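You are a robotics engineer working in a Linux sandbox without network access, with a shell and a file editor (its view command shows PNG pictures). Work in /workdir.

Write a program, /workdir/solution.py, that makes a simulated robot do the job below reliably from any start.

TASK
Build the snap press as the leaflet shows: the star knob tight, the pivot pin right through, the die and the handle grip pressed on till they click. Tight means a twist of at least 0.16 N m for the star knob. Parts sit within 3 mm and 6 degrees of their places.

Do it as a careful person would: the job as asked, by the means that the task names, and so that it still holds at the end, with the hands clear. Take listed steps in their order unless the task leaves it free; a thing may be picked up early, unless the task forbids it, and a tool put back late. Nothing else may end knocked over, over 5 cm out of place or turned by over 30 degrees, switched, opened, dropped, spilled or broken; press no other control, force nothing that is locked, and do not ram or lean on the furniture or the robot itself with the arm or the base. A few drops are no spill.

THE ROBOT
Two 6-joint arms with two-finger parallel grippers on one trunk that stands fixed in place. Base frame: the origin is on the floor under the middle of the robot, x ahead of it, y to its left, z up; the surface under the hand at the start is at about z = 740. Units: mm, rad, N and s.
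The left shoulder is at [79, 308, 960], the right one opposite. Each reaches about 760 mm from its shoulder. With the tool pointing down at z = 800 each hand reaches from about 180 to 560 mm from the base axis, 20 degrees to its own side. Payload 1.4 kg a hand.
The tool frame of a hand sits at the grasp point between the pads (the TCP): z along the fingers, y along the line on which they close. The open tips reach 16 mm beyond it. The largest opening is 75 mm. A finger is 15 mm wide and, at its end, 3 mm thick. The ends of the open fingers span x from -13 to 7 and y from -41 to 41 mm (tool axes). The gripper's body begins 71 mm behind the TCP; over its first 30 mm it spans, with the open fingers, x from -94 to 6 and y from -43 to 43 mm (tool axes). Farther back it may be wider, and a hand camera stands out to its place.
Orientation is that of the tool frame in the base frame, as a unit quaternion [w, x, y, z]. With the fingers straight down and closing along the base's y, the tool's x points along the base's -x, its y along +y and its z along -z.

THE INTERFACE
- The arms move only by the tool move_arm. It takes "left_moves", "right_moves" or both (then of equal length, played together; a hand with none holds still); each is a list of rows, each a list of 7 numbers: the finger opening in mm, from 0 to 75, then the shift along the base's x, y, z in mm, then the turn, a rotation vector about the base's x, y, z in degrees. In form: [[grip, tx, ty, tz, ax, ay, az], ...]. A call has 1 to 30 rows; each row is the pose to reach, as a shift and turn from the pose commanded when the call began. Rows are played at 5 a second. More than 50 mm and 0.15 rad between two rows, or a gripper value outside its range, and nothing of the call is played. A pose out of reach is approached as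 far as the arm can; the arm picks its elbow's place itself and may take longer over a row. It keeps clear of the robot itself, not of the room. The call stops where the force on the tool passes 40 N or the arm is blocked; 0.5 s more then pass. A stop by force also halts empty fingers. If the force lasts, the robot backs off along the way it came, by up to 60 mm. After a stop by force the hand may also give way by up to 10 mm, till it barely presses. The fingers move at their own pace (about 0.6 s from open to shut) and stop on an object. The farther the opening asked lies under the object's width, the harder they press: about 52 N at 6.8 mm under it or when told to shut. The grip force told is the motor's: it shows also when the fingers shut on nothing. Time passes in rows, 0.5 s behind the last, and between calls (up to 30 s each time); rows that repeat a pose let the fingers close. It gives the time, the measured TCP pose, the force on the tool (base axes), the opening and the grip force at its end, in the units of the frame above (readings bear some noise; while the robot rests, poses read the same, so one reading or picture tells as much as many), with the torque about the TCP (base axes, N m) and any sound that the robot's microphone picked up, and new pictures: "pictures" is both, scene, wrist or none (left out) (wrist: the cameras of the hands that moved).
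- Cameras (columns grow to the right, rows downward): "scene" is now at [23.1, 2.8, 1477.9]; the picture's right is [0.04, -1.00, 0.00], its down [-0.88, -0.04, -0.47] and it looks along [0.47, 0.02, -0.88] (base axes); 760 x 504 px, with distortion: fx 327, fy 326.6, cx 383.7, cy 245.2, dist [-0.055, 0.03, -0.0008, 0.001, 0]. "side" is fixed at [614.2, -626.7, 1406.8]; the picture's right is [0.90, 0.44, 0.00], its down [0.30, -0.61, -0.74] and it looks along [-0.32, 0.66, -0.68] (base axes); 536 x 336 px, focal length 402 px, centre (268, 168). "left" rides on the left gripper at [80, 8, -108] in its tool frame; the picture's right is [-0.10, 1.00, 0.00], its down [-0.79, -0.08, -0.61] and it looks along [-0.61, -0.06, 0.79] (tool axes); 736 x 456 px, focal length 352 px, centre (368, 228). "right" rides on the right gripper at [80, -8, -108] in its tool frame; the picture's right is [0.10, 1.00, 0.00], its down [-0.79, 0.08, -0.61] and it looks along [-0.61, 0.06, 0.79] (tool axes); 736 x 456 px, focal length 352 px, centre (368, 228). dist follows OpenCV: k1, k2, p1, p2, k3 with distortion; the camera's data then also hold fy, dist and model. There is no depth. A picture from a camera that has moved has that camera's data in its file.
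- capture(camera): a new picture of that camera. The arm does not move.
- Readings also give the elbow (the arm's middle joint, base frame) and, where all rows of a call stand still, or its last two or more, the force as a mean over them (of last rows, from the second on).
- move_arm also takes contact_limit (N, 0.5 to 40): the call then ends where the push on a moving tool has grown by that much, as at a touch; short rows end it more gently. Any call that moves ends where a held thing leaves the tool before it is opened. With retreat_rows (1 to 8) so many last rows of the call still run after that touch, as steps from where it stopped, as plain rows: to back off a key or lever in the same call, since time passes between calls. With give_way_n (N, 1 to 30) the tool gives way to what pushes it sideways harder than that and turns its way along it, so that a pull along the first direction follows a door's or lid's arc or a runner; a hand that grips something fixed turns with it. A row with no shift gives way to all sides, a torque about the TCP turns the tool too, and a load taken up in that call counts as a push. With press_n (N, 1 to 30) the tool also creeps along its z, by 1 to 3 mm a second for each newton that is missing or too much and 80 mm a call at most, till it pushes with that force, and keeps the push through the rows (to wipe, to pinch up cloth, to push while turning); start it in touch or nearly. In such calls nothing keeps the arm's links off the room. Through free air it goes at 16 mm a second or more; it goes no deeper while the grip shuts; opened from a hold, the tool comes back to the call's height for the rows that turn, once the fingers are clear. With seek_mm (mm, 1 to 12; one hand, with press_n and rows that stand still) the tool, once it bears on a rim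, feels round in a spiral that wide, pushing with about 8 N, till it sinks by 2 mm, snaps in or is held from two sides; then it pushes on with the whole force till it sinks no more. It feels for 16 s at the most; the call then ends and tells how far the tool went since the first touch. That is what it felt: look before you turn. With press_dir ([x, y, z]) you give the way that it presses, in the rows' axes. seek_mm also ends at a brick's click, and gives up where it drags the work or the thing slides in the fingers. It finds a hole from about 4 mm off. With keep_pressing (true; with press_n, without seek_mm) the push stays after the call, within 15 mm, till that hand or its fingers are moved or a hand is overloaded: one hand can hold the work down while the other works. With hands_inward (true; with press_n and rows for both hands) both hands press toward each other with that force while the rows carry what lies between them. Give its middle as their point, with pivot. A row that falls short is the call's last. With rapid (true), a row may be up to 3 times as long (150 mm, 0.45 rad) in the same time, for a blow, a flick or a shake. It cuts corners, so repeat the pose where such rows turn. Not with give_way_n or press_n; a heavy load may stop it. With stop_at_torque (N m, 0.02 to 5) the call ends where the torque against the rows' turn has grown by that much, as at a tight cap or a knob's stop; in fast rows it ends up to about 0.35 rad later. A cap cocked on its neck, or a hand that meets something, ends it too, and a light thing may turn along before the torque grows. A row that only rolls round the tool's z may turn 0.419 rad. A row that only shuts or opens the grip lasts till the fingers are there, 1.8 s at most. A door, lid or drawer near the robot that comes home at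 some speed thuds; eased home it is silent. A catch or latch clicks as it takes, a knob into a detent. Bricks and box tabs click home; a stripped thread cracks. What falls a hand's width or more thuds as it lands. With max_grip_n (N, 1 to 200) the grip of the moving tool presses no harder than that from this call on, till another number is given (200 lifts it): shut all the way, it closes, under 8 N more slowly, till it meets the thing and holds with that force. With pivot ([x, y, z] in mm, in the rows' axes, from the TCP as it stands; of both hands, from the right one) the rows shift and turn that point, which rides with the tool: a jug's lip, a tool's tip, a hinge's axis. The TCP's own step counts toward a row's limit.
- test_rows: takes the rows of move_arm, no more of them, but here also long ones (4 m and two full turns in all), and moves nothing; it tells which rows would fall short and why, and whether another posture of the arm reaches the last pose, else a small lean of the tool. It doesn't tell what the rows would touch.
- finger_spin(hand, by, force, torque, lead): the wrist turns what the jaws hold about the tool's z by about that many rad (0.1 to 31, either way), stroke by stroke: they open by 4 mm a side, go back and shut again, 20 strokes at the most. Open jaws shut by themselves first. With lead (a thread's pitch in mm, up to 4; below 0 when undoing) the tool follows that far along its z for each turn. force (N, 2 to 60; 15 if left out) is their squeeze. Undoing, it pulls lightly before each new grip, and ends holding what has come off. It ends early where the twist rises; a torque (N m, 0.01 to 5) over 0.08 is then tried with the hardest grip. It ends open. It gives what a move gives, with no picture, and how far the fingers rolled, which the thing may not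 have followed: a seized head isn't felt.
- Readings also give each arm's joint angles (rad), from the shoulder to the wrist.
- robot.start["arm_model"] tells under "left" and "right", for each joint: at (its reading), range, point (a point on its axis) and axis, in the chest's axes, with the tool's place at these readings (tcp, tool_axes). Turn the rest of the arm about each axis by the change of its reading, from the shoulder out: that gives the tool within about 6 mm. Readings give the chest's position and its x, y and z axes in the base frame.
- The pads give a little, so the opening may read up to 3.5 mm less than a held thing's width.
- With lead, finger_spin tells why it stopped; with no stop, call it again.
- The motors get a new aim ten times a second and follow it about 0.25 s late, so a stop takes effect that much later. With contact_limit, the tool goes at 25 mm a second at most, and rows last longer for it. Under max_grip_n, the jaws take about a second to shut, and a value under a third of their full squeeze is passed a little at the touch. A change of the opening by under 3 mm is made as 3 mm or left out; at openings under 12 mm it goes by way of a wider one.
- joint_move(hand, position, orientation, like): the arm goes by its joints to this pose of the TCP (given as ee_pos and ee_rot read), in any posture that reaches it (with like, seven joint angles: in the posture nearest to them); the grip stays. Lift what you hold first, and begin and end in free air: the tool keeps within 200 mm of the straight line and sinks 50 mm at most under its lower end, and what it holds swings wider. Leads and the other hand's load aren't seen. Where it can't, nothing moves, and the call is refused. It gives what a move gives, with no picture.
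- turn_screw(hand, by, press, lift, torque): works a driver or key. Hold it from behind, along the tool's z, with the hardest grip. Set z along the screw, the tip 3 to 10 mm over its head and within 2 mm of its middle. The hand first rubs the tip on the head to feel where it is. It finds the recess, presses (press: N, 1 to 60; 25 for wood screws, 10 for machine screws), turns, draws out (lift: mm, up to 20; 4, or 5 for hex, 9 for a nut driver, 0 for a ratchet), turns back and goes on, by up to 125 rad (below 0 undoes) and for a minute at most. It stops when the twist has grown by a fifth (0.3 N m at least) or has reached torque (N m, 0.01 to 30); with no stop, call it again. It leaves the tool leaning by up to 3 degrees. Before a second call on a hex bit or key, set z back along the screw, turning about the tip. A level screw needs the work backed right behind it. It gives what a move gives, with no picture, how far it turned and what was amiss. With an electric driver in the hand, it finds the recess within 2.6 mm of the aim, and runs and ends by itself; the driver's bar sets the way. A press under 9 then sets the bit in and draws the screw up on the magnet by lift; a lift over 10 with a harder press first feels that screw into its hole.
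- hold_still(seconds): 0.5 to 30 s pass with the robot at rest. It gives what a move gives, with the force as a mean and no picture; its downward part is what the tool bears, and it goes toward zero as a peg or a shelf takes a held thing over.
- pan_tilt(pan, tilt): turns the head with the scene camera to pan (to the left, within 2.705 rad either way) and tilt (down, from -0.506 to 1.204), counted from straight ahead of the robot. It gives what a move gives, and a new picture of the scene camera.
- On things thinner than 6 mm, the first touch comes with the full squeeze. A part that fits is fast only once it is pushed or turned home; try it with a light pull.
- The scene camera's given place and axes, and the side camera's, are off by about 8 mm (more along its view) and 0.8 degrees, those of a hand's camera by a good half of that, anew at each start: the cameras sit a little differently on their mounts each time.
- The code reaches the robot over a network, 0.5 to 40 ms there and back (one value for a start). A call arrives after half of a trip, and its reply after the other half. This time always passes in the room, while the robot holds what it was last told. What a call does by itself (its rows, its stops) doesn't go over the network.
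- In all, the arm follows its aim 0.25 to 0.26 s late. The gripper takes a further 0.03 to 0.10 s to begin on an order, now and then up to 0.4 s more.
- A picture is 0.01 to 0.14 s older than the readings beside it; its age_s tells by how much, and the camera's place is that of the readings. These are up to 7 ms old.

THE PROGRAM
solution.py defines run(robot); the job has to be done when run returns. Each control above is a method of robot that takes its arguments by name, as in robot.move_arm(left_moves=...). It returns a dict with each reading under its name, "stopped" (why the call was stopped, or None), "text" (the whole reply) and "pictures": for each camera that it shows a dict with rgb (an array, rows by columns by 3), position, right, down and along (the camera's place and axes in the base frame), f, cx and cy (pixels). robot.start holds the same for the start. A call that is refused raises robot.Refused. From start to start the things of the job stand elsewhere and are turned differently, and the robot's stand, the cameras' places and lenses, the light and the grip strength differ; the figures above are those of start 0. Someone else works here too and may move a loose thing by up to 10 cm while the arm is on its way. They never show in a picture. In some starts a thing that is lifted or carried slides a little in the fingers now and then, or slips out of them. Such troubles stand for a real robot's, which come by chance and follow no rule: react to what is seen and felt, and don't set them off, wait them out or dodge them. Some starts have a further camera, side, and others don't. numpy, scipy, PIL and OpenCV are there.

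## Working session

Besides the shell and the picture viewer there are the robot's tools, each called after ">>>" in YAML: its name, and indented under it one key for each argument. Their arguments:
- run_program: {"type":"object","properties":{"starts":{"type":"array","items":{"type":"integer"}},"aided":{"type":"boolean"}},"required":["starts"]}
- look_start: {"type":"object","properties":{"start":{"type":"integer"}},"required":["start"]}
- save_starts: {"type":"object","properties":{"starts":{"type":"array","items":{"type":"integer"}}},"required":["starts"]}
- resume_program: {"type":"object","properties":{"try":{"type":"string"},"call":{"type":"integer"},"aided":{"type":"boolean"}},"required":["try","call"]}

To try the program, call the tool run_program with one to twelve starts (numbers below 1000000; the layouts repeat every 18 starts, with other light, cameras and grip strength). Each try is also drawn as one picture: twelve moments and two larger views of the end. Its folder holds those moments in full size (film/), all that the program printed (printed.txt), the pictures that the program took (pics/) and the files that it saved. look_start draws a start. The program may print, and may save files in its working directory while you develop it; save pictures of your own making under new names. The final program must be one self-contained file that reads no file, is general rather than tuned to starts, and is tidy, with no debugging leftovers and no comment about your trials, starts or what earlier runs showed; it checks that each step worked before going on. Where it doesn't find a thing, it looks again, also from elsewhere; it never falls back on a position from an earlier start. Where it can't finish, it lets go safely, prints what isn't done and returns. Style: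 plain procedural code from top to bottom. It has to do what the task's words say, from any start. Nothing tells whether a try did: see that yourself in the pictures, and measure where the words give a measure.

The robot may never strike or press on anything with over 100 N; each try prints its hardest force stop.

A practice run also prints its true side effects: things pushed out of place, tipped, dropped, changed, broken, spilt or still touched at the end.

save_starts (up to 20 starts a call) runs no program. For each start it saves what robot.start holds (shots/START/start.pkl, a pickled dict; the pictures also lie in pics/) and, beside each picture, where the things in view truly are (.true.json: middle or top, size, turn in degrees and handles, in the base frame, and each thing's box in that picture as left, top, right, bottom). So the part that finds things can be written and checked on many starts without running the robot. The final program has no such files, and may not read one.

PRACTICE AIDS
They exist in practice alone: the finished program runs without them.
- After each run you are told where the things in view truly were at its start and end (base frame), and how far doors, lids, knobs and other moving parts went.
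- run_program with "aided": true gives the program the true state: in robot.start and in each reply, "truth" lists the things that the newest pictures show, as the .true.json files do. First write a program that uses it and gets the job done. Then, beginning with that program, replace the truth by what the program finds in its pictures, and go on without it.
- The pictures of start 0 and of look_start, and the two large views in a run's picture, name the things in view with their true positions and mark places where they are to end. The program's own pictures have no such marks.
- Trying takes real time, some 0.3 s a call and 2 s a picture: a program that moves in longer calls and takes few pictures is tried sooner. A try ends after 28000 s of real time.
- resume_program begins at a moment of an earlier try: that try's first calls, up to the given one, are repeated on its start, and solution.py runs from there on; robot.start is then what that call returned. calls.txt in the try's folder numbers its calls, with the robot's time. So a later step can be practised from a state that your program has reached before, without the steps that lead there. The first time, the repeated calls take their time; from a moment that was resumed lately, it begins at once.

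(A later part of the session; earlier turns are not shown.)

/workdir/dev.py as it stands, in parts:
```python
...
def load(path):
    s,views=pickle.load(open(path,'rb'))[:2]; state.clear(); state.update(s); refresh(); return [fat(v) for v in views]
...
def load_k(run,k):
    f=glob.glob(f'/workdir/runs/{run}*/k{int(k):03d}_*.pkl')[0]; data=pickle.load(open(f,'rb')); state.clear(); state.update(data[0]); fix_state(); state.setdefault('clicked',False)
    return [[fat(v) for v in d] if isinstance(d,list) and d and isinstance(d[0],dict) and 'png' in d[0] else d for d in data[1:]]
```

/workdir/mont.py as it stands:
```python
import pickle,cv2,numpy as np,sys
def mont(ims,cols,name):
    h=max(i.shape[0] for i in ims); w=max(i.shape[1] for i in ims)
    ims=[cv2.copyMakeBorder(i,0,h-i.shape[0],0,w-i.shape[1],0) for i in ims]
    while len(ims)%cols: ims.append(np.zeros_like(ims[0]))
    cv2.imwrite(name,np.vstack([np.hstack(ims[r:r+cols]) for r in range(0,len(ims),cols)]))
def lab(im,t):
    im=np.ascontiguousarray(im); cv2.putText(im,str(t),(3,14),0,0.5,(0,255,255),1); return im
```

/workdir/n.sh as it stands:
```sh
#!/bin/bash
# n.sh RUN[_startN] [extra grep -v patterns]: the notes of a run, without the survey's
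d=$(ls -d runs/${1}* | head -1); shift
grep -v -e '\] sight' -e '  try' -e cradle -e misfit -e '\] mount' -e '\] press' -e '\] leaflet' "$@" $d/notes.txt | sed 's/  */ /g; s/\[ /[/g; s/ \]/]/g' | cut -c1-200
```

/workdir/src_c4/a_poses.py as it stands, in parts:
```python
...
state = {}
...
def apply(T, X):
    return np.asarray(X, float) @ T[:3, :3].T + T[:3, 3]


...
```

```bash
cd /workdir && ./n.sh 039_start90 -e ' feed' -e anchor | sed -n '/DONE ram/,/DONE lever/p' | cut -c1-175 | grep -v -e 'hold lever' -e watch; echo; ./n.sh 039_start92 -e ' feed' -e anchor | sed -n '/DONE ram/,/DONE lever/p' | cut -c1-175 | grep -v -e 'hold lever' -e watch
```

```text
[743 131] DONE ram k103@914 [1.2 0.2 0.4 0.1 -0.8 -0.] False
[743 132] plan lever right direct score 0.51 start 0.87 goal 0.68 sure 0.85 w 11.4 lean 28.92 best [0.98 1.] [1. 1.]
[746 132] last look lever k104@918 0.7 98 [0.02 0.58 -0.02]
[757 133] at grasp [-0.3 -0.4 -0.1 0. 0.1 0.] [1.01 0.59 -0.3] 11.5
[763 134] measure lever k108@940 0.82 [109, 136] [0.78 0.87] by [0.5 -1. 1.6 -0.5 -0.4 1.] seat [0.2 -0.5 49.6 -0.3 -0.6 0.4] sd [0.36 0.41 0.32]
[767 134] measure lever k110@946 0.83 [110, 144] [0.8 0.87] by [-0.5 1.2 -0.2 0.2 -0. -0.] seat [-0.8 2. 48.1 0.3 -0.3 0.1] sd [0.35 0.4 0.32]
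[769 135] measure lever k112@950 0.77 [113, 139] [0.74 0.82] by [0.4 -0.9 0.5 -0. 0.2 0.] seat [0.2 -0.8 36.5 -0.1 0.5 0.1] sd [0.27 0.37 0.29]
[771 136] measure lever k114@956 0.78 [111, 138, 176] [0.73 0.83 0.79] by [1.1 0.4 -0.6 -0.1 0.4 0.3] seat [0.5 -0.6 36.5 -0.1 0.6 1.] sd [0.2 0.29 0.22]
[799 136] eased [-0.6 -2.4 32.3 0. -0.6 -0.2] [-5.87 -2.43 -4.82]
[799 136] measure lever k116@986 0.76 [110, 175] [0.71 0.81] by [0.4 0.9 0. -0.2 -0.1 -0.1] seat [-0.5 -1.6 32.4 -0.1 -0.8 -0.1] sd [0.2 0.39 0.35]
[801 137] measure lever k118@990 0.71 [117, 168] [0.68 0.75] by [0.2 -1. 0.6 -0.1 0.5 -0.] seat [1. -1.3 37.2 -0.1 0.7 0.] sd [0.21 0.41 0.37]
[804 138] measure lever k120@997 0.77 [110, 168, 148] [0.7 0.76 0.85] by [-0.2 -0. -0.5 0.1 -0.5 0.] seat [1. -1.2 37.1 0. 0.1 -0.1] sd [0.2 0.28 0.22]
[832 138] eased [-0.4 -2.6 24.6 -0.4 -0.4 0.1] [-1.98 -0.91 -2.61]
[832 139] measure lever k122@1027 0.78 [109, 117] [0.7 0.87] by [-0.9 0.2 0.3 -0.2 -0.4 -0.5] seat [-0.8 -2.1 24.7 -0.8 -0.7 -0.7] sd [0.23 0.3 0.28]
[836 139] measure lever k124@1033 0.79 [111, 144] [0.73 0.85] by [0.2 0.2 0.3 0.1 0. 0.1] seat [1.2 -0.4 35.7 0.3 0.1 0.1] sd [0.27 0.32 0.27]
[838 140] measure lever k126@1039 0.77 [111, 144, 125] [0.73 0.85 0.75] by [0.2 0.4 -0.1 -0. 0.1 0.2] seat [1.3 -0.3 35.6 0.4 0.2 0.3] sd [0.21 0.3 0.23]
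[850 140] eased [-0. 0.2 2.5 -0.1 -0.3 -0.1] [-0.59 -0.59 -2.6]
[850 141] measure lever k128@1053 0.67 [110, 77] [0.6 0.81] by [-0.3 -0.1 -0.9 0.6 -0.2 -0.3] seat [-0.1 0.2 1.5 0.5 -0.6 -0.4] sd [0.18 0.41 0.45]
[853 141] measure lever k129@1058 0.74 [75, 99] [0.81 0.72] by [-0.6 -0.5 -0.2 0.3 -0.5 0.6] seat [0.4 -2.2 -0.4 0.2 -0.2 0.1] sd [0.21 0.5 0.52]
[853 141] SETBACK the lever has not stayed in its seat k130@1058
[853 141] plan lever left direct score 0.95 start 1.0 goal 1.0 sure 0.95 w 11.4 lean 67.95 best [1. 1.] [1. 1.]
[856 141] last look lever k131@1062 0.66 55 [-0.86 -0.23 0.11]
[864 142] at grasp [0.3 0.2 -0.4 -0.2 0.1 0.] [-1.49 0.82 -0.1] 11.8
[870 144] measure lever k135@1081 0.81 [96, 151] [0.81 0.84] by [0.7 -0. -0.3 0.5 -0.3 0.4] seat [1.3 -0.4 48.3 0.5 0. 0.6] sd [0.41 0.36 0.28]
[873 144] measure lever k137@1086 0.81 [98, 151] [0.83 0.81] by [-0.3 -0.4 -0.1 0.1 -0.2 -0.1] seat [-0.9 0.1 35.4 0. -0.3 -0.3] sd [0.35 0.33 0.25]
[875 147] measure lever k139@1092 0.77 [98, 152, 85] [0.82 0.82 0.65] by [-0. -0.1 -0.4 0.1 0.9 -0.2] seat [-0.7 0. 35.3 0.1 0.7 -0.1] sd [0.31 0.32 0.25]
[903 147] eased [2.6 -1. 26.1 -0.3 -0. 0.1] [-0.01 -0.2 -2.4]
[903 147] measure lever k141@1122 0.69 [93, 81] [0.77 0.62] by [0.2 0.4 0.3 -0.4 0.2 -0.2] seat [2.8 -0.3 26.4 -0.8 0.3 -0.1] sd [0.31 0.99 0.48]
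[905 147] measure lever k143@1126 0.72 [95, 95] [0.78 0.68] by [-0.3 -0.2 0. 0.2 -0.3 -0.1] seat [-0.4 -0.6 35.2 0.4 -0.2 -0.] sd [0.33 0.99 0.46]
[908 151] measure lever k145@1133 0.77 [94, 97, 131] [0.78 0.68 0.84] by [0.3 -0.2 -0.3 0.3 -0. -0.] seat [-0.1 -0.8 35.4 0.6 -0.3 0.1] sd [0.31 0.3 0.24]
[922 151] eased [0.8 0.8 0.3 -0.2 0.3 -0.1] [-0.51 -0.41 -1.4]
[922 151] measure lever k147@1149 0.78 [83, 87] [0.75 0.83] by [-0.2 -0.5 0.3 -0. -0.6 0.] seat [0.7 0.2 1. -0.1 -0.3 -0.3] sd [0.37 0.27 0.27]
[925 151] measure lever k148@1154 0.77 [47, 96] [0.7 0.84] by [-0.6 -0.9 0. -0.5 -0.9 -0.3] seat [0.1 -0. -0.4 -0.6 -1.2 -0.3] sd [0.56 0.29 0.33]
[925 151] DONE lever k149@1154 [0.1 -0. -0.4 -0.6 -1.2 -0.3] False

[712 109] DONE ram k091@855 [2. -0.8 -0.3 -0.5 -1.3 0.] False
[712 110] plan lever left direct score 0.77 start 1.0 goal 0.9 sure 0.86 w 11.4 lean 46.85 best [1. 1.] [1. 1.]
[715 111] last look lever k092@859 0.56 81 [-1.19 -0.4 0.35]
[725 111] at grasp [2.3 -0.9 1.3 0. 0.1 -0.2] [0.41 -1.2 0.2] 11.8
[731 113] measure lever k096@880 0.68 [75, 169] [0.69 0.7] by [1.8 1.9 1.8 -0.3 -0.2 0.3] seat [1.6 1.9 50.3 -0.6 -0.1 1.5] sd [0.73 0.41 0.28]
[734 113] measure lever k098@885 0.76 [75, 173] [0.68 0.81] by [-1.3 0.1 -0.5 0. -0.2 -0.2] seat [-1.8 0.1 48.3 0.1 -0.1 0.2] sd [0.72 0.38 0.27]
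[739 113] measure lever k100@892 0.79 [76, 156] [0.7 0.85] by [0.2 -1.5 -0.1 0.1 0.3 -0.5] seat [1.1 -1.5 34.6 0.2 0.3 -1.6] sd [0.44 0.35 0.27]
[741 115] measure lever k102@898 0.79 [76, 158, 97] [0.69 0.84 0.82] by [0.1 -0.2 -0.4 0. 0.2 0.2] seat [1.6 -2. 34.4 0.4 0.6 -1.7] sd [0.27 0.27 0.19]
[753 115] eased [0. 0.9 2.6 0.1 -0.1 0.4] [-0.8 -1. -2.8]
[753 115] measure lever k104@912 0.58 [65, 42] [0.65 0.53] by [0.6 -0.1 0.2 -0.2 -0.1 0.7] seat [1.5 1.2 2.6 -0.2 0. 0.6] sd [0.38 0.5 0.28]
[756 116] measure lever k105@917 0.51 [74, 24] [0.56 0.43] by [-0.1 2.4 -0.6 -1.2 0.2 0.6] seat [0. 4.6 -0.3 -0.7 0.4 1.1] sd [1.23 1.17 0.44]
[756 116] SETBACK the lever has not stayed in its seat k106@917
[756 117] plan lever left direct score 0.95 start 1.0 goal 1.0 sure 0.95 w 11.4 lean 65.75 best [1. 1.] [1. 1.]
[759 117] last look lever k107@921 0.67 52 [-0.32 0.68 -0.08]
[771 117] at grasp [-0.3 0.9 -0.4 0.2 0.2 0.3] [0.51 -1. 0.9] 11.8
[777 120] slid2? 0.57 0.2 0.6 0.26 [3.7 0.1 2. 0.1 -0.1 -0.1]
[777 120] measure lever k111@944 0.57 [90, 150] [0.2 0.81] by [1.7 -0. -0.5 -0.2 -0. 0.2] seat [1.5 -0.9 48.8 0.2 -0.4 0.5] sd [0.41 0.36 0.29]
[782 120] measure lever k113@951 0.73 [90, 150] [0.64 0.8] by [-1.4 -1. 1. -0.1 -0.2 -0.3] seat [-2.4 -1.7 47.3 0. -0.3 -0.4] sd [0.39 0.35 0.28]
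[785 120] measure lever k115@956 0.73 [90, 148] [0.65 0.8] by [0.4 0.1 -0.3 -0.2 0.3 -0.1] seat [0.9 -0.2 48.5 -0.2 0.1 0.1] sd [0.81 0.36 0.36]
[787 121] measure lever k117@960 0.75 [91, 146] [0.66 0.82] by [-0.3 -0.1 0.5 0.2 -0.1 0.2] seat [0.2 0.1 37.3 -0.2 -0. 0.2] sd [0.34 0.33 0.27]
[789 122] measure lever k119@966 0.76 [90, 148, 99] [0.67 0.82 0.78] by [0.1 0.1 -0.1 -0. -0.2 0.] seat [0.2 0.1 37.3 -0.1 -0.2 0.2] sd [0.32 0.32 0.27]
[823 123] eased [0.3 -2.3 1.4 -0.6 0.3 0.1] [4.09 0.39 -2.51]
[823 123] measure lever k121@1002 0.71 [78, 89] [0.69 0.76] by [0.1 0.6 0.1 -0.5 0. 0.] seat [0.5 -1.5 1.3 -1.2 0.3 0.] sd [0.32 0.81 0.93]
[825 123] measure lever k123@1006 0.71 [87, 90] [0.7 0.76] by [0.1 0.2 1.7 -0.7 0.2 -0.1] seat [-0.6 0.4 16.3 -0.7 0.5 -0.] sd [0.3 0.99 0.58]
[827 123] measure lever k125@1010 0.71 [85, 91] [0.68 0.76] by [0.1 -0.5 -1.8 1.1 -0.5 0.1] seat [0.5 -1.3 14.3 1.2 -0.7 0.2] sd [0.3 0.98 0.62]
[830 124] measure lever k127@1015 0.72 [89, 90] [0.68 0.79] by [-0.3 0.3 1.9 -1.1 0.4 -0.] seat [-0.8 -0.5 18.5 -1.4 0.3 -0.1] sd [0.29 0.99 0.56]
[832 124] measure lever k129@1019 0.72 [84, 92] [0.68 0.78] by [0.4 0.4 -0.2 -0. -0.3 -0.] seat [0.6 1.4 15.2 -0.4 0.3 0.3] sd [0.31 0.96 0.62]
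[834 126] measure lever k131@1025 0.8 [87, 89, 155] [0.7 0.78 0.89] by [-0. -0.7 -2.4 1.3 0.1 0.] seat [0.7 0.5 12.9 0.9 0.5 0.2] sd [0.29 0.29 0.26]
[840 126] eased [0.9 -1.1 -0.2 -0.2 0.1 0.] [1.59 -0.1 -1.51]
[840 126] measure lever k133@1033 0.77 [78, 116] [0.72 0.83] by [-0.3 -0.6 0.4 -0.1 0.1 -0.1] seat [0.7 -1.6 -0.1 -0.4 0.2 -0.1] sd [0.36 0.37 0.3]
[842 126] measure lever k135@1037 0.79 [90, 154] [0.69 0.87] by [-0.2 0.5 0. 0.1 0. 0.1] seat [-0.1 0.4 14.7 0.1 0.1 0.1] sd [0.31 0.29 0.27]
[844 128] measure lever k137@1043 0.76 [89, 156, 101] [0.67 0.88 0.7] by [0.2 0.1 -0.2 -0.1 -0.1 -0.] seat [-0.1 0.5 14.7 0. -0.1 0.2] sd [0.29 0.28 0.26]
[850 128] eased [-0.4 0.6 1.7 0.1 -0.2 0.3] [-0.91 -0.29 -2.8]
[850 128] measure lever k139@1051 0.63 [92, 100] [0.67 0.63] by [0.1 0. 0.2 0.1 0.2 -0.2] seat [-0.4 0.9 1.8 0. -0. 0.1] sd [0.2 0.56 0.8]
[853 129] measure lever k140@1056 0.67 [44, 118] [0.7 0.68] by [-0.1 -0. 0.5 -0.7 1.4 0.1] seat [-0.9 0.9 0.4 -0.6 1.1 0.3] sd [0.24 0.53 0.63]
[853 129] DONE lever k141@1056 [-0.9 0.9 0.4 -0.6 1.1 0.3] False
```

```bash
cd /workdir && ls runs/039_start91 | grep -v '^k[0-9]' ; ls runs/039_start91/film; python3 -c "
from PIL import Image
print(Image.open('runs/039_start91/film.png').size)"; python3 - <<'EOF'
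import json,glob
for f in glob.glob('/workdir/shots/3/pics/*scene*.true.json'):
    d=json.load(open(f)); print(d.keys())
    for k in d:
        if k!='things': print(k, str(d[k])[:1500])
    print([t for t in d['things'] if 'grip' in t['name']])
EOF
```

```text
calls.txt
film
film.png
notes.txt
pics
printed.txt
solution.py
trace.pkl
00_0s.png
01_49s.png
02_105s.png
03_218s.png
04_345s.png
05_531s.png
06_737s.png
07_958s.png
08_1180s.png
09_1452s.png
10_1791s.png
11_2171s.png
(1280, 1000)
dict_keys(['time_s', 'things'])
time_s 0.0
[{'name': 'handle grip', 'centre': [435.0, 220.0, 766.0], 'size': [23.0, 23.0, 100.0], 'yaw': 177.0, 'tilt': 90, 'foot_top_z': [755.0, 778.0], 'box': [237, 252, 286, 267]}]
```

View /workdir/runs/039_start91/film.png

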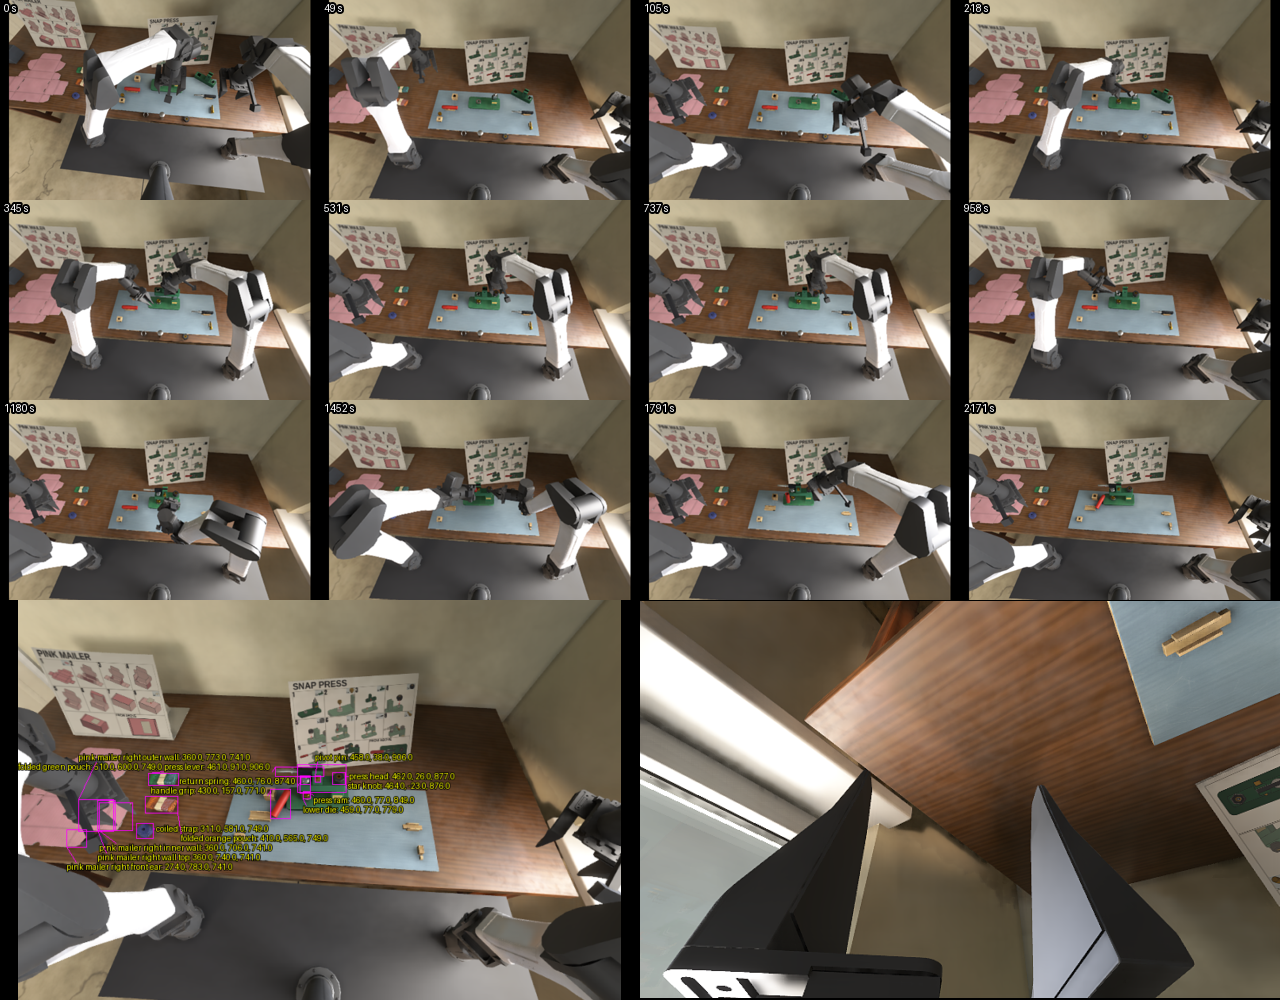

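```bash
cd /workdir && ./n.sh 039_start90 | awk -F'[][ ]' '$2>=772 && $2<=832' | grep feed | cut -c1-110 | awk 'NR<=12 || (NR>=27 && NR<=44)'; echo; ./n.sh 039_start92 | awk -F'[][ ]' '$2>=790 && $2<=823' | grep feed | cut -c1-110 | awk 'NR%2'
```

```text
[772 136] feed [0.7 -0.8 30.9 0.1 0.5 0.5] trails -4.42 f -0.8 F [3.29 2.12 -1.09] w 11.5 19
[773 136] feed [0.6 -1.1 28.9 -0.2 0.1 0.] trails -3.85 f -0.8 F [-5.66 -4.43 -4.92] w 11.5 19
[774 136] feed [1.8 -0.7 29.2 0. -0.2 -0.] trails -1.46 f -0.64 F [0.2 0.11 -2.] w 11.5 19
[775 136] feed [0.8 -1. 25.8 -0. -0. -0.1] trails -1.46 f -1.02 F [2.89 1.12 -0.89] w 11.5 19
[776 136] feed [1.3 -1.3 26. 0.1 -0.3 -0.2] trails -1.46 f 0.09 F [6.98 3.34 1.02] w 11.5 19
[777 136] feed [0.6 -1. 25.2 0.2 -0.3 -0.1] trails -1.46 f 0.74 F [2.19 1.01 0.71] w 11.5 19
[778 136] feed [0.5 -1. 25.2 0.2 -0.4 -0.2] trails -1.46 f 1.74 F [-3.88 -2.62 -1.51] w 11.5 19
[779 136] feed [0.7 -1.1 25.2 0.2 -0.5 -0.1] trails -1.46 f 1.76 F [1.5 -0.49 0.4] w 11.5 18
[780 136] feed [1.3 -1.6 25.1 0.2 -0.4 -0.2] trails -1.46 f 1.69 F [-6.67 -3.14 -3.72] w 11.5 17
[781 136] feed [0.9 -0.8 25.4 0.1 -0.3 -0.3] trails -1.46 f 1.85 F [-5.78 -2.53 -3.92] w 11.5 16
[782 136] feed [0.7 -0.7 25.8 0.1 -0.4 -0.4] trails -1.46 f 2.0 F [3.39 0.52 1.51] w 11.5 15
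[783 136] feed [0.7 -0.8 25.4 0.1 -0.7 -0.4] trails -1.46 f 1.82 F [1.8 -0.19 1.] w 11.5 14
[804 138] feed [1. -1.2 37.1 0. 0.1 -0.1] trails 5.73 f -2.4 F [-1.38 -1. -2.81] w 11.5 19
[805 138] feed [-0.1 -1.5 31.6 -0.1 0.3 -0.] trails -1.23 f -0.8 F [2.2 0.52 -0.69] w 11.5 19
[806 138] feed [0.8 -1.5 31.2 -0. 0.2 -0.1] trails 0.82 f -0.78 F [-1.89 -0.41 -2.41] w 11.5 19
[807 138] feed [0.8 -0.4 29.9 0.1 0.1 0.] trails 2.01 f -0.8 F [2.3 0.43 -1.59] w 11.5 19
[808 138] feed [0.7 -0.2 25.6 0.1 0.1 -0.1] trails 2.01 f -1.51 F [-2.67 -2.72 -1.32] w 11.5 19
[809 138] feed [1. -0.3 25.4 0.1 -0. -0.] trails 2.01 f -0.57 F [1.39 1.01 0.51] w 11.5 19
[810 138] feed [0.7 -0.3 25.3 0.1 -0.4 0.] trails 2.01 f 0.36 F [-2.19 -0.91 -0.91] w 11.5 19
[811 138] feed [0.6 0.1 25.2 0.1 -0.8 -0.1] trails 2.01 f 1.35 F [1.38 0.9 2.81] w 11.5 19
[812 138] feed [0.4 -0.1 25.3 0.3 -1. -0.1] trails 2.01 f 1.38 F [1.98 1.11 1.41] w 11.5 18
[813 138] feed [1. -0.1 25.5 0.2 -0.9 -0.2] trails 2.01 f 1.47 F [-2.38 -1.52 -0.82] w 11.5 17
[814 138] feed [0.8 0.6 25.8 0.2 -0.9 -0.1] trails 2.01 f 1.56 F [-2.29 -1.32 -0.31] w 11.5 16
[815 138] feed [0.3 0.9 25.9 0.2 -0.9 -0.1] trails 2.01 f 1.63 F [-0.49 -1.1 -0.11] w 11.5 15
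[816 138] feed [0.1 0.9 25.5 0.2 -0.9 -0.1] trails 2.01 f 1.45 F [2.09 0.31 1.91] w 11.5 14
[817 138] feed [-0.1 0.6 25.5 0.5 -1.3 -0.1] trails 2.01 f 1.47 F [3.58 0.72 2.42] w 11.5 13
[818 138] feed [0.3 0.6 25.2 0.5 -1.3 -0.1] trails 2.01 f 1.33 F [-0.31 0.79 0.7] w 11.5 12
[819 138] feed [0.7 0.4 25.4 0.4 -1.3 -0.1] trails 2.01 f 1.43 F [-2.09 -1.01 -1.41] w 11.5 11
[820 138] feed [0.8 0.2 25.2 0.2 -1. -0.1] trails 2.01 f 1.34 F [-2.49 -1.52 -0.32] w 11.5 10
[821 138] feed [1. 0.3 25.3 -0. -0.7 -0.2] trails 2.01 f 1.38 F [-3.38 -1.52 -1.02] w 11.5 9

[790 123] feed [-1. 0.1 34. -0.1 0.2 0.] trails 1.42 f -0.8 F [-2.81 -1.69 -0.99] w 11.8 19
[792 123] feed [1.4 0.2 27.7 -0. -0.1 0.2] trails 0.11 f -0.8 F [2.49 0.2 -1.61] w 11.8 19
[794 123] feed [2. 0.2 26.7 -0.3 -0.5 0.1] trails 0.11 f 0.8 F [0.09 -1.29 -2.2] w 11.8 19
[796 123] feed [1.3 -0.4 25.9 -0.2 -0.4 0.1] trails 0.11 f 1.49 F [1.2 0.09 0.5] w 11.8 18
[798 123] feed [1.9 0.4 25.8 -0.2 -0.3 0.1] trails 0.11 f 1.42 F [-2.81 -0.89 -1.69] w 11.8 16
[800 123] feed [1.2 -0.2 25.9 -0.2 -0.7 -0.1] trails 0.11 f 1.45 F [4.11 2.38 0.19] w 11.8 14
[802 123] feed [1.2 -0.6 25.6 -0.3 -0.6 0.2] trails 0.11 f 1.35 F [-0.3 0.4 -0.7] w 11.8 12
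[804 123] feed [2.8 0. 26. -0.3 -0. 0.4] trails 0.11 f 1.53 F [-2.71 -1.19 -1.49] w 11.8 10
[806 123] feed [2.5 0.4 25.9 -0.3 -0.3 -0.] trails 0.11 f 1.46 F [-1.41 -1.19 -0.5] w 11.8 8
[808 123] feed [1.8 1.2 26.2 -0.5 -0.6 -0.2] trails 0.11 f 1.58 F [4.8 0.68 -0.02] w 11.8 6
[810 123] feed [0.5 0.1 26.1 -0.6 -1.3 -0.2] trails 0.11 f 1.54 F [7.11 2.17 0.28] w 11.8 4
[812 123] feed [0.4 -0.2 25.6 -0.5 -0.7 0.4] trails 0.11 f 1.36 F [3.71 1.38 0.99] w 11.8 2
[814 123] feed [-0.3 -0.6 22.3 -0.4 -0.1 0.4] trails 0.11 f 1.04 F [0.4 0.5 -1.1] w 11.8 1
[816 123] feed [0.6 0.9 12.5 0.4 0.5 0.5] trails 0.11 f -0.9 F [-5.51 -1.17 -2.58] w 11.8 0
[818 123] feed [0.7 -0.2 1.6 0.3 0.5 0.4] trails 0.11 f -1.26 F [1.7 0.8 -1.7] w 11.8 0
[820 123] feed [0.9 -0.9 0.8 -0.4 0.3 0.4] trails 0.11 f 0.42 F [4.6 2.19 -1.21] w 11.8 0
```

```bash
cd /workdir && ./n.sh 039_start90 -e anchor -e ' feed' | sed -n '/DONE knob/,/k07[0-2]/p' | head -24 | cut -c1-170; ./n.sh 039_start93 -e anchor -e ' feed'| sed -n '/DONE knob/,/again/p' | cut -c1-170;  ./n.sh 039_start93 -e anchor -e ' feed'| sed -n '/DONE pin k118/,/hold grip/p' | cut -c1-170
```

```text
[594 89] DONE knob k061@701 [-1.2 -0.5 1.4 -0.8 -0.5 -0.] False
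[594 92] plan spring left direct score 0.66 start 1.0 goal 1.0 sure 0.66 w 28.0 lean 39.66 best [1. 1.] [1. 0.85]
[598 92] last look spring k062@706 0.57 48 [-0.09 -0.27 -0.21]
[604 93] at grasp [0.9 -1.4 1.8 0.4 0.1 -0.3] [1.42 1.48 0.] 27.2
[605 93] hold spring k063@714 w 27.2 score 0.51 44 [-1.4 -0. 1.5 0.2 0.5 -0.2] F [0.6 -0.11 -0.4]
[606 93] TEXT ['stopped in row 7 (left hand): the held thing left the tool; the commanded pose is now the measured one'] {}
[606 93] STOP left stopped in row 7 (left hand): the held thing left the tool; the commanded pose is now the measured one [] [-2.49 0.83 -1.3] [-0.68 0.35 0.3 -0.95 -0.45
[606 93] SETBACK the spring has slipped from the fingers k064@715
[621 97] again spring k065@740 0.67 [-136. 71.35 9.63]
[621 102] plan spring left direct score 0.66 start 1.0 goal 1.0 sure 0.66 w 28.0 lean 39.71 best [1. 1.] [1. 0.85]
[623 102] last look spring k066@743 0.51 47 [-0.14 0.23 -0.55]
[632 102] at grasp [-0.7 -1.5 -0.7 0.1 0.1 -0.1] [-1.09 0.61 0.] 27.4
[633 102] hold spring k067@754 w 27.4 score 0.49 46 [-1.3 0. -0.1 -0. 0.1 -0.] F [-0.21 -0.7 -1.2]
[634 102] TEXT ['stopped in row 5 (left hand): the held thing left the tool; the commanded pose is now the measured one'] {}
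[634 102] STOP left stopped in row 5 (left hand): the held thing left the tool; the commanded pose is now the measured one [] [1.11 0.59 0.] [-0.58 0.45 0.19 -0.88 -0.69 
[634 102] SETBACK the spring has slipped from the fingers k068@755
[649 107] again spring k069@780 0.69 [-107.92 64.12 9.82]
[649 111] plan spring left direct score 0.67 start 1.0 goal 1.0 sure 0.67 w 28.0 lean 50.35 best [1. 1.] [1. 0.85]
[651 112] last look spring k070@783 0.53 48 [0.38 -0.34 0.01]
[440 79] DONE knob k051@535 [-0.3 -1.5 0.7 -1.3 0.2 -0.] False
[440 82] plan spring left direct score 0.66 start 1.0 goal 0.96 sure 0.68 w 28.0 lean 32.33 best [1. 1.] [1. 0.04]
[444 82] last look spring k052@540 0.47 49 [0.24 0.26 -0.62]
[449 82] at grasp [0.4 -0.6 0.3 0. -0.1 -0.3] [0.2 0.6 1.6] 27.0
[450 83] hold spring k053@547 w 27.0 score 0.6 51 [-0. 0. 0. -0. 0. -0.] F [2.98 -2.22 -1.6]
[451 83] TEXT ['stopped in row 6 (left hand): the held thing left the tool; the commanded pose is now the measured one'] {}
[451 83] STOP left stopped in row 6 (left hand): the held thing left the tool; the commanded pose is now the measured one [] [-0.3 -0.2 0.4] [-0.42 0.47 0.11 -0.68 -0.59 
[451 83] SETBACK the spring has slipped from the fingers k054@548
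[466 86] again spring k055@573 0.63 [-132.22 88.74 9.63]
[685 131] DONE pin k118@871 [-0.5 -0.4 0.9 -0.6 -0.3 0.] False
[685 134] plan grip left direct score 0.43 start 0.72 goal 1.0 sure 0.59 w 23.0 lean 22.31 best [0.72 0.31] [1. 1.]
[689 135] last look grip k119@876 0.65 74 [-0.06 0.48 0.13]
[698 135] at grasp [0.2 0.1 0.9 0.1 0.2 0.1] [1.7 -0.41 0.6] 29.9
[700 135] SETBACK the fingers missed the grip k120@887
[708 136] again grip k121@900 0.92 [-49.73 219.59 16.88]
[708 138] plan grip left direct score 0.4 start 0.68 goal 1.0 sure 0.59 w 23.0 lean 22.4 best [0.68 0.3] [1. 1.]
[710 138] last look grip k122@903 0.65 71 [0.06 0.19 0.12]
[718 138] at grasp [0.3 0.2 1.1 -0. -0.1 0.1] [0.29 -1.3 0.1] 29.9
[720 138] SETBACK the fingers missed the grip k123@913
[728 139] again grip k124@926 0.95 [-50.09 219.78 17.12]
[728 142] plan grip left direct score 0.46 start 0.77 goal 1.0 sure 0.59 w 23.0 lean 22.13 best [0.77 0.29] [1. 1.]
[730 142] last look grip k125@929 0.66 71 [0.22 0.89 0.09]
[740 142] at grasp [-0.3 0.5 -0.3 0. -0.1 -0.1] [0. 0. -0.1] 21.5
[741 142] hold grip k126@941 w 21.5 score 0.42 47 [0. 0. -0.2 -0. -0.1 0.] F [1.6 0.39 -1.8]
```

```bash
cd /workdir && for r in 90 92; do ./n.sh 039_start$r | sed -n '/DONE head/,/DONE knob/p' | grep -e stroke -e STOP -e 'measure knob' -e 'hold knob' -e slid -e 'at grasp' -e 'plan' | cut -c1-125 | awk '/stroke /{n++; if(n%4==1 || $4+0<1.0)print; next} {print}' | head -48; echo; done
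```

```text
[199 78] plan knob left direct score 0.94 start 1.0 goal 1.0 sure 0.94 w 31.0 lean 43.76 best [1. 1.] [1. 1.]
[215 78] at grasp [0.4 -0.2 1.2 0.2 0. -0.1] [1.09 -0.91 0.5] 31.5
[216 78] hold knob k041@294 w 31.5 score 0.66 83 [0.1 -0.1 -1.2 0.1 -1.3 -0.2] F [-0.29 0.6 -2.6]
[217 78] hold knob k042@296 w 30.9 score 0.67 83 [0.5 0. -1.9 -0.1 -2. -0.] F [1.08 -2.11 -0.1]
[225 79] hold knob k043@306 w 30.9 score 0.66 82 [0.6 -0. -2. -0. -1.8 0.] F [-0.27 2.5 -0.7]
[225 80] measure knob k044@307 0.66 [84, 90] [0.69 0.66] by [-1.3 -1.3 -0.4 -0.1 -2.1 -0.] seat [-0.6 0.3 37.3 0.1 -1.9 -0.] 
[227 80] hold knob k045@310 w 30.9 score 0.67 82 [0.5 -0.1 -1.9 -0. -1.7 0.] F [-1.27 2.32 0.5]
[227 80] measure knob k046@311 0.66 [84, 92] [0.7 0.65] by [-0.3 -0.3 0.1 -0. -0. -0.1] seat [0.2 -1.3 37.5 -0.1 -0.3 -0.] sd
[229 80] hold knob k047@314 w 30.9 score 0.64 82 [0.7 -0.1 -2.1 -0.1 -1.7 0.1] F [0.5 -0.01 0.4]
[229 80] measure knob k048@315 0.59 [84, 99] [0.66 0.56] by [0.7 0.9 0.2 0.1 -0. 0.] seat [0.4 1.4 25.2 0.1 0.1 0.] sd [0.47 
[229 80] hold knob k049@316 w 30.9 score 0.62 83 [0.7 -0. -2.1 -0.1 -2. 0.1] F [0.5 -0.01 0.4]
[231 82] measure knob k050@321 0.6 [84, 99, 74] [0.65 0.58 0.59] by [0.2 -0.2 0.6 -0. 0. 0.2] seat [0.4 1.5 25.3 0.1 0.2 -0.]
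[260 82] hold knob k051@351 w 30.9 score 0.66 83 [0.6 -0.1 -2. -0. -1.9 -0.] F [-0.78 1.51 0.]
[260 82] measure knob k052@352 0.63 [84, 74] [0.68 0.6] by [0.7 0.7 0.7 0.1 -0.2 -0.] seat [2.8 -1.4 16.9 0.7 -0.6 -0.] sd [0
[266 82] hold knob k053@359 w 30.9 score 0.64 82 [0.7 -0.1 -2.2 -0.1 -2. 0.1] F [0.19 -0.5 0.7]
[266 82] measure knob k054@360 0.61 [84, 74] [0.67 0.58] by [-0.7 -0.3 0.2 0.1 0.3 0.1] seat [-0.9 -0.9 26.3 -0.1 0.3 0.] sd 
[266 82] hold knob k055@361 w 30.9 score 0.64 83 [0.8 -0.1 -2.3 -0.1 -2.1 0.1] F [0.19 -0.5 0.7]
[268 84] measure knob k056@366 0.61 [84, 73, 71] [0.66 0.57 0.63] by [-0.2 -0.4 -1.4 0.2 -0.2 0.1] seat [-1. -1.1 24.9 0.2 0.
[288 84] hold knob k057@387 w 30.8 score 0.65 79 [0.5 -0.1 -1.9 -0.1 -2.1 0.1] F [1.19 -0.71 1.1]
[288 84] measure knob k058@388 0.59 [80, 57] [0.66 0.53] by [0.3 0.3 0.4 0.4 0.4 -0.3] seat [0.2 0. 7.8 0.4 0.1 -0.] sd [0.45
[291 84] measure knob k059@393 0.7 [66, 82] [0.67 0.76] by [-0.8 -0.8 -1. 0.4 -0.7 1.2] seat [-1.2 -1.1 7.1 0.9 -0.5 0.] sd [
[291 84] strokes right [115.91 75.91] 15.0
[297 85] stroke 7.08 0.08 33.2 [-0.4 0.2 0.5 0.2 0.1 0.6]
[317 85] stroke 6.52 0.09 32.2 [-0.5 0.3 -0.3 0.5 -0.1 0.4]
[337 85] stroke 5.96 0.05 33.2 [-0.6 -0.1 -0.7 0.4 -0.1 0.5]
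[357 85] stroke 5.41 0.08 32.5 [-0.4 0.3 0.8 0.3 -0.1 0.5]
[377 85] stroke 4.85 0.02 33.3 [-0.6 -0.3 0.8 0.4 -0.1 0.8]
[397 86] stroke 4.3 0.07 32.1 [-0.6 0.3 -0.6 0.3 -0.1 0.2]
[417 86] stroke 3.74 0.07 33.5 [-1.1 -0. 0.3 0.1 -0.3 0.3]
[437 86] stroke 3.19 0.05 32.1 [-1.5 -0.1 0.6 0.2 0. 0.4]
[457 86] stroke 2.63 0.0 33.3 [-1.8 -0.6 1.3 0.2 0. 0.3]
[477 86] stroke 2.08 0.08 31.6 [-1.6 -0.1 0.5 0.2 -0.1 0.2]
[497 86] stroke 1.52 0.06 33.5 [-2.6 -0.9 0. 0.2 -0.1 0.5]
[517 87] stroke 0.96 0.06 31.6 [-1.9 -0.3 1.3 0.2 -0.3 0.4]
[522 87] stroke 0.83 0.07 31.5 [-1.2 -0.1 0.8 0.2 0. 0.5]
[527 87] stroke 0.69 0.1 32.3 [-2. -0.3 0.9 0.2 -0.2 0.4]
[532 87] stroke 0.55 0.07 32.9 [-2.5 -0.7 -0.3 0.3 0.2 0.3]
[537 87] stroke 0.41 0.07 33.5 [-2.4 -0.8 1. 0.2 0. 0.3]
[542 87] stroke 0.27 0.04 33.6 [-2.1 -1. 0.9 0.3 0.1 0.9]
[547 87] stroke 0.13 0.1 33.3 [-3. -1. 0.7 0.4 -0.1 0.6]
[552 87] stroke -0.01 0.07 32.8 [-2. -0.7 -0.1 0.2 0. 0.3]
[557 87] stroke -0.15 0.01 31.4 [-2.1 -1. 1. 0.1 -0.2 0.7]
[562 87] stroke -0.29 0.07 31.8 [-4. -0.7 -0.4 0.3 0.2 0.4]
[567 87] stroke -0.42 0.09 32.8 [-3. -0.3 1. 0.1 0.2 0.4]
[572 87] stroke -0.56 0.05 33.2 [-2.8 -0.5 0.7 0.3 0.2 0.6]
[577 87] stroke -0.7 0.23 31.2 [0.1 -1.4 -0.3 0.1 -0.8 1.8]
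[584 87] stroke -0.84 0.63 31.9 [-3.7 -0.7 1.4 -0.4 0.2 3.9]
[594 89] measure knob k060@701 0.57 [66, 124] [0.66 0.54] by [-1.2 -0.6 1.4 -0.8 -0.6 3.3] seat [-1.2 -0.6 1.4 -0.8 -0.6 -0.]

[154 69] plan knob left direct score 0.99 start 1.0 goal 1.0 sure 0.99 w 31.0 lean 38.11 best [1. 1.] [1. 1.]
[162 69] at grasp [-1.8 0.7 0.1 -0.4 0.2 0.1] [-0.21 1.2 0.] 31.2
[163 70] slid? 0.23 0.4 [-7.6 -0.1 8.4 -0.1 3.9 0.1]
[163 70] hold knob k038@237 w 31.2 score 0.4 67 [0. 0. -0. 0. 0. 0.] F [1. 0.11 -1.]
[164 71] slid? 0.32 0.56 [0.6 0.4 -1.1 -0.3 -0. 0.3]
[164 71] hold knob k039@239 w 31.2 score 0.56 67 [0. -0. -0. -0. 0. 0.] F [3.21 -2.38 0.4]
[168 73] hold knob k040@245 w 31.2 score 0.35 58 [0. -0.3 -0.3 0.2 1. 0.1] F [-0.9 0.29 -1.]
[168 74] slid2? 0.23 0.16 0.42 0.36 [4.2 -0.1 -5.5 0.6 -4.2 0.1]
[168 74] measure knob k041@246 0.42 [97, 122] [0.36 0.47] by [5.3 0.3 2.3 0.4 4.2 -0.4] seat [-0.7 5.7 39.7 -4.4 0.3 0.] sd [
[170 75] slid? 0.29 0.46 [-2. 0.1 2.6 -0.2 0.4 0.3]
[170 75] hold knob k042@249 w 31.2 score 0.46 69 [-0. -0. -0. -0. 0. -0.] F [1.1 0.71 -0.7]
[170 76] slid2? 0.22 0.16 0.41 0.34 [2.6 -0.1 -3.1 0.6 1.6 -0.4]
[170 76] measure knob k043@250 0.41 [105, 110] [0.34 0.49] by [4.5 0.4 0.6 0.8 -1.6 -0.1] seat [-0.4 1.1 36.3 1.8 0.5 -0.] sd
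[174 76] hold knob k044@255 w 31.2 score 0.38 100 [-0.5 -0. -1.5 -0. 0.4 -0.1] F [7.41 -2.46 0.3]
[174 76] measure knob k045@256 0.41 [106, 115] [0.36 0.47] by [-0.6 0. 0.7 0.3 0.6 -0.4] seat [-0.9 -1. 38.4 -0.7 0.4 0.] sd 
[180 77] hold knob k046@263 w 31.2 score 0.31 52 [-1.5 0.1 0.9 0.2 5.7 -0.3] F [5. -0.77 0.3]
[180 77] measure knob k047@264 0.43 [81, 96] [0.35 0.51] by [0.3 -0.1 -0.5 -0. 0.3 0.1] seat [0.1 0.4 23.6 -0.2 -0.1 -0.] sd 
[180 77] hold knob k048@265 w 31.2 score 0.32 54 [-1.5 0.1 0.7 0.2 5.8 -0.2] F [5. -0.77 0.3]
[182 78] measure knob k049@270 0.46 [84, 95, 105] [0.33 0.49 0.56] by [-0.2 -0.7 -0. -0.5 0.6 -0.7] seat [0.6 0.3 22. -0.8 -0
[193 79] hold knob k050@282 w 31.2 score 0.33 47 [-0.8 -0.2 -2.1 0.2 -2.9 -0.] F [0.8 0.1 0.4]
[193 79] measure knob k051@283 0.5 [47, 75] [0.36 0.61] by [0.1 0.3 -0.9 -0.1 0.8 0.5] seat [-0.2 -0.5 7.3 -0.6 -0.2 0.] sd [
[196 79] measure knob k052@288 0.54 [41, 82] [0.28 0.7] by [-3.3 0.3 -1.8 -1. 1.3 -3.] seat [-0.4 -3.6 5.2 -2. -1.1 0.] sd [0
[196 79] strokes left [-66.76 -106.76] 30.0
[202 79] stroke 5.21 0.11 33.4 [0.8 -0.3 0.2 0.3 0.5 0.5]
[222 80] stroke 4.66 0.11 31.9 [2.2 -0.3 -0.8 0.4 0.4 0.2]
[242 80] stroke 4.1 0.07 33.4 [0.1 -0.4 -3.7 0.2 0.8 0.4]
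[262 80] stroke 3.55 0.08 32.7 [-0.1 -0. -1.3 0.3 0.6 0.5]
[282 80] stroke 2.99 0.08 32.7 [0.1 -0.2 -2.3 0.1 0.5 0.6]
[302 80] stroke 2.44 0.06 33.1 [0.4 -0.1 -3. -0.1 0.8 0.2]
[311 80] STOP left stopped in row 1 (left hand): the held thing left the tool; the commanded pose is now the measured one [] 
[322 81] stroke 1.88 0.04 31.2 [1.1 0.1 -1.7 0.3 0.4 0.1]
[342 81] stroke 1.33 0.07 33.4 [-0.7 -0. -1.7 0.1 0.6 0.4]
[357 81] stroke 0.91 0.06 31.2 [-0.2 -0.2 -0.6 0.3 0.7 0.1]
[362 81] stroke 0.77 0.09 31.9 [0. -0.2 -1.4 0.2 0.6 0.1]
[367 81] stroke 0.63 0.1 32.7 [-0.5 0.2 0.4 0.3 0.5 0.5]
[372 81] stroke 0.49 0.08 33.1 [0.5 0.2 -0.9 0.4 0.7 0.2]
[377 81] stroke 0.35 0.15 33.4 [1.1 0.1 -0.2 0.2 0.5 0.2]
[382 81] stroke 0.21 0.07 33.4 [1. 0.2 -0. 0.3 0.6 0.2]
[386 81] STOP left stopped in row 1 (left hand): the held thing left the tool; the commanded pose is now the measured one [] 
[387 81] stroke 0.08 0.05 33.1 [1.5 -0.2 1. 0.2 0.1 -0.]
[392 81] stroke -0.06 0.05 32.3 [0.1 -0.2 0.3 0.3 0.4 0.5]
[397 81] stroke -0.2 0.14 31.2 [0.1 0.2 -0.7 0.2 0.4 0.2]
[402 81] stroke -0.34 0.08 31.9 [0.7 -0.3 -0.5 0.3 0.5 0.4]
[407 81] stroke -0.48 0.09 32.7 [-0. -0.2 0. 0.2 0.6 0.3]
[412 81] stroke -0.62 0.05 33.1 [0.8 0.2 -0.3 0.2 0.5 0.3]
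[416 81] STOP left stopped in row 1 (left hand): the held thing left the tool; the commanded pose is now the measured one [] 
[417 81] stroke -0.76 0.11 33.4 [1.1 -0.3 -0.3 0.1 0.2 0.3]
[422 81] stroke -0.9 0.08 33.4 [0.2 -0.1 0.1 -0. 0.5 0.3]
```

```bash
cd /workdir && python3 vk.py 039_start92 38,41,45,49 knob && ./n.sh 039_start92 | sed -n '/^\[422 /,/DONE knob/p' | grep -v -e anchor -e '  firm' -e ' firm' | cut -c1-125 | awk '/stroke /{n++; if(n%3==0)print; next} {print}'
```

```text
[426 81] TEXT ['stopped in row 1 (left hand): the held thing left the tool; the commanded pose is now the measured one'] {}
[426 81] STOP left stopped in row 1 (left hand): the held thing left the tool; the commanded pose is now the measured one [] 
[432 81] stroke -1.17 -0.02 31.2 [2.8 0.1 -0.2 0.3 0.3 -0.1]
[462 82] stroke -1.59 0.05 32.7 [1.4 -0. 1.1 0.4 0.4 0.3]
[522 82] stroke -2.01 0.0 31.2 [0.8 -0.6 0.2 0.3 0.5 0.8]
[582 82] stroke -2.42 0.32 31.2 [-0.2 -1. -0.6 0.3 1.1 0.7]
[594 83] watch [-54.15 -36.62 129.14] own [-55.43 133.34 98.41] 1741
[596 84] watch [21.55 -141.37 48.31] own [-57.97 -36.83 133.93] 728
[596 84] measure knob k053@693 0.57 [105, 98] [0.53 0.63] by [0. -1.7 1.3 -0.9 -0.3 5.7] seat [0. -1.7 1.3 -0.9 -0.4 0.] sd [
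[596 84] DONE knob k054@693 [-0.1 -1.7 1.3 -0.9 -0.3 0.] False
```

View /workdir/v/a.png

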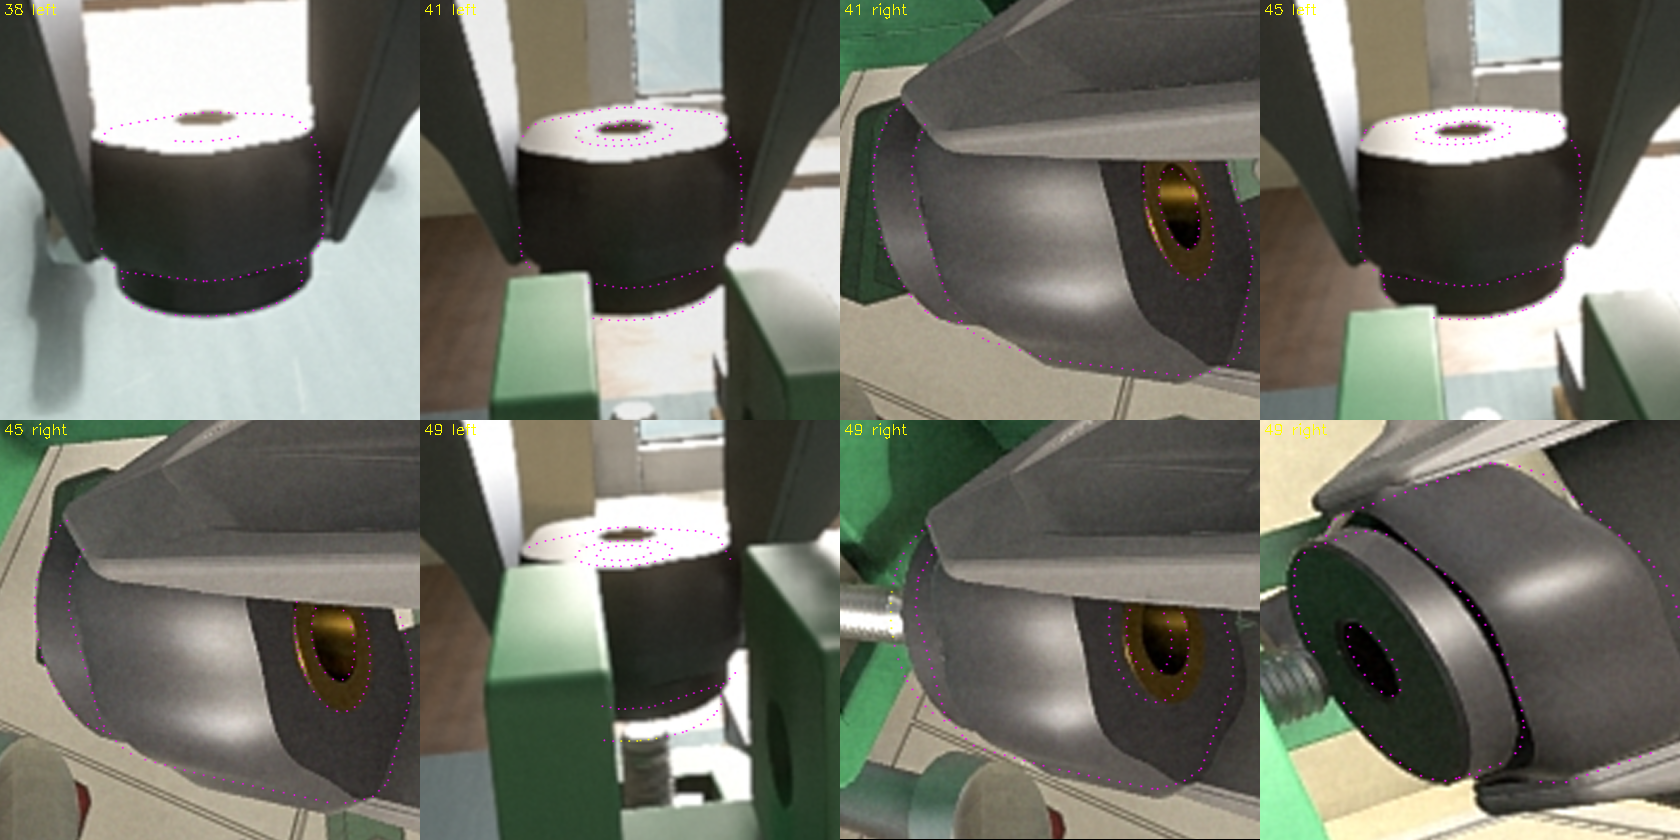

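```bash
cd /workdir && python3 vk.py 039_start90 62,63,67,71,72 spring -1 && cp v/a.png v/b.png && python3 vk.py 039_start93 53,57,58 spring -1 && python3 - <<'EOF'
import cv2,numpy as np
a=cv2.imread('/workdir/v/a.png');b=cv2.imread('/workdir/v/b.png')
w=max(a.shape[1],b.shape[1])
p=lambda i:np.pad(i,((0,0),(0,w-i.shape[1]),(0,0)))
cv2.imwrite('/workdir/v/c.png',cv2.resize(np.vstack([p(b),p(a)]),None,fx=.7,fy=.7,interpolation=cv2.INTER_AREA))
EOF
python3 - <<'EOF'
from dev import *
for run,ks in(('039_start90',(63,67,71)),('039_start93',(53,57)),('036_start80',(61,))):
    for k in ks:
        try: load_k(run,k)
        except Exception as e: print(e); continue
        a=[a for a in state['arms'].values() if a['held']]
        if a:
            g=a[0]['held']['grasp']; print(run,k,'spring middle in tool',apply(g,(0,0,10)).round(1),'axis',g[:3,2].round(2),'gravity in tool',(-a[0]['T'][2,:3]).round(2),a[0]['width'])
EOF
```

```text
039_start90 63 spring middle in tool [-0.3  0.   9.3] axis [-0.64  0.   -0.77] gravity in tool [0.63 0.03 0.78] 27.2
039_start90 67 spring middle in tool [ 1.4  0.  11.8] axis [-0.64  0.   -0.77] gravity in tool [0.63 0.01 0.77] 27.4
039_start90 71 spring middle in tool [ 3.7 -0.1 12. ] axis [-0.79 -0.   -0.62] gravity in tool [0.76 0.01 0.65] 27.2
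039_start93 53 spring middle in tool [ 1.9  0.  13.1] axis [-0.55 -0.   -0.84] gravity in tool [0.54 0.01 0.84] 27.0
039_start93 57 spring middle in tool [-1.  -0.1 12.5] axis [-0.55 -0.   -0.84] gravity in tool [ 0.52 -0.    0.86] 27.0
036_start80 61 spring middle in tool [-5.7  0.   7.6] axis [ 0.55  0.   -0.84] gravity in tool [-0.2   0.12  0.97] 27.9
```

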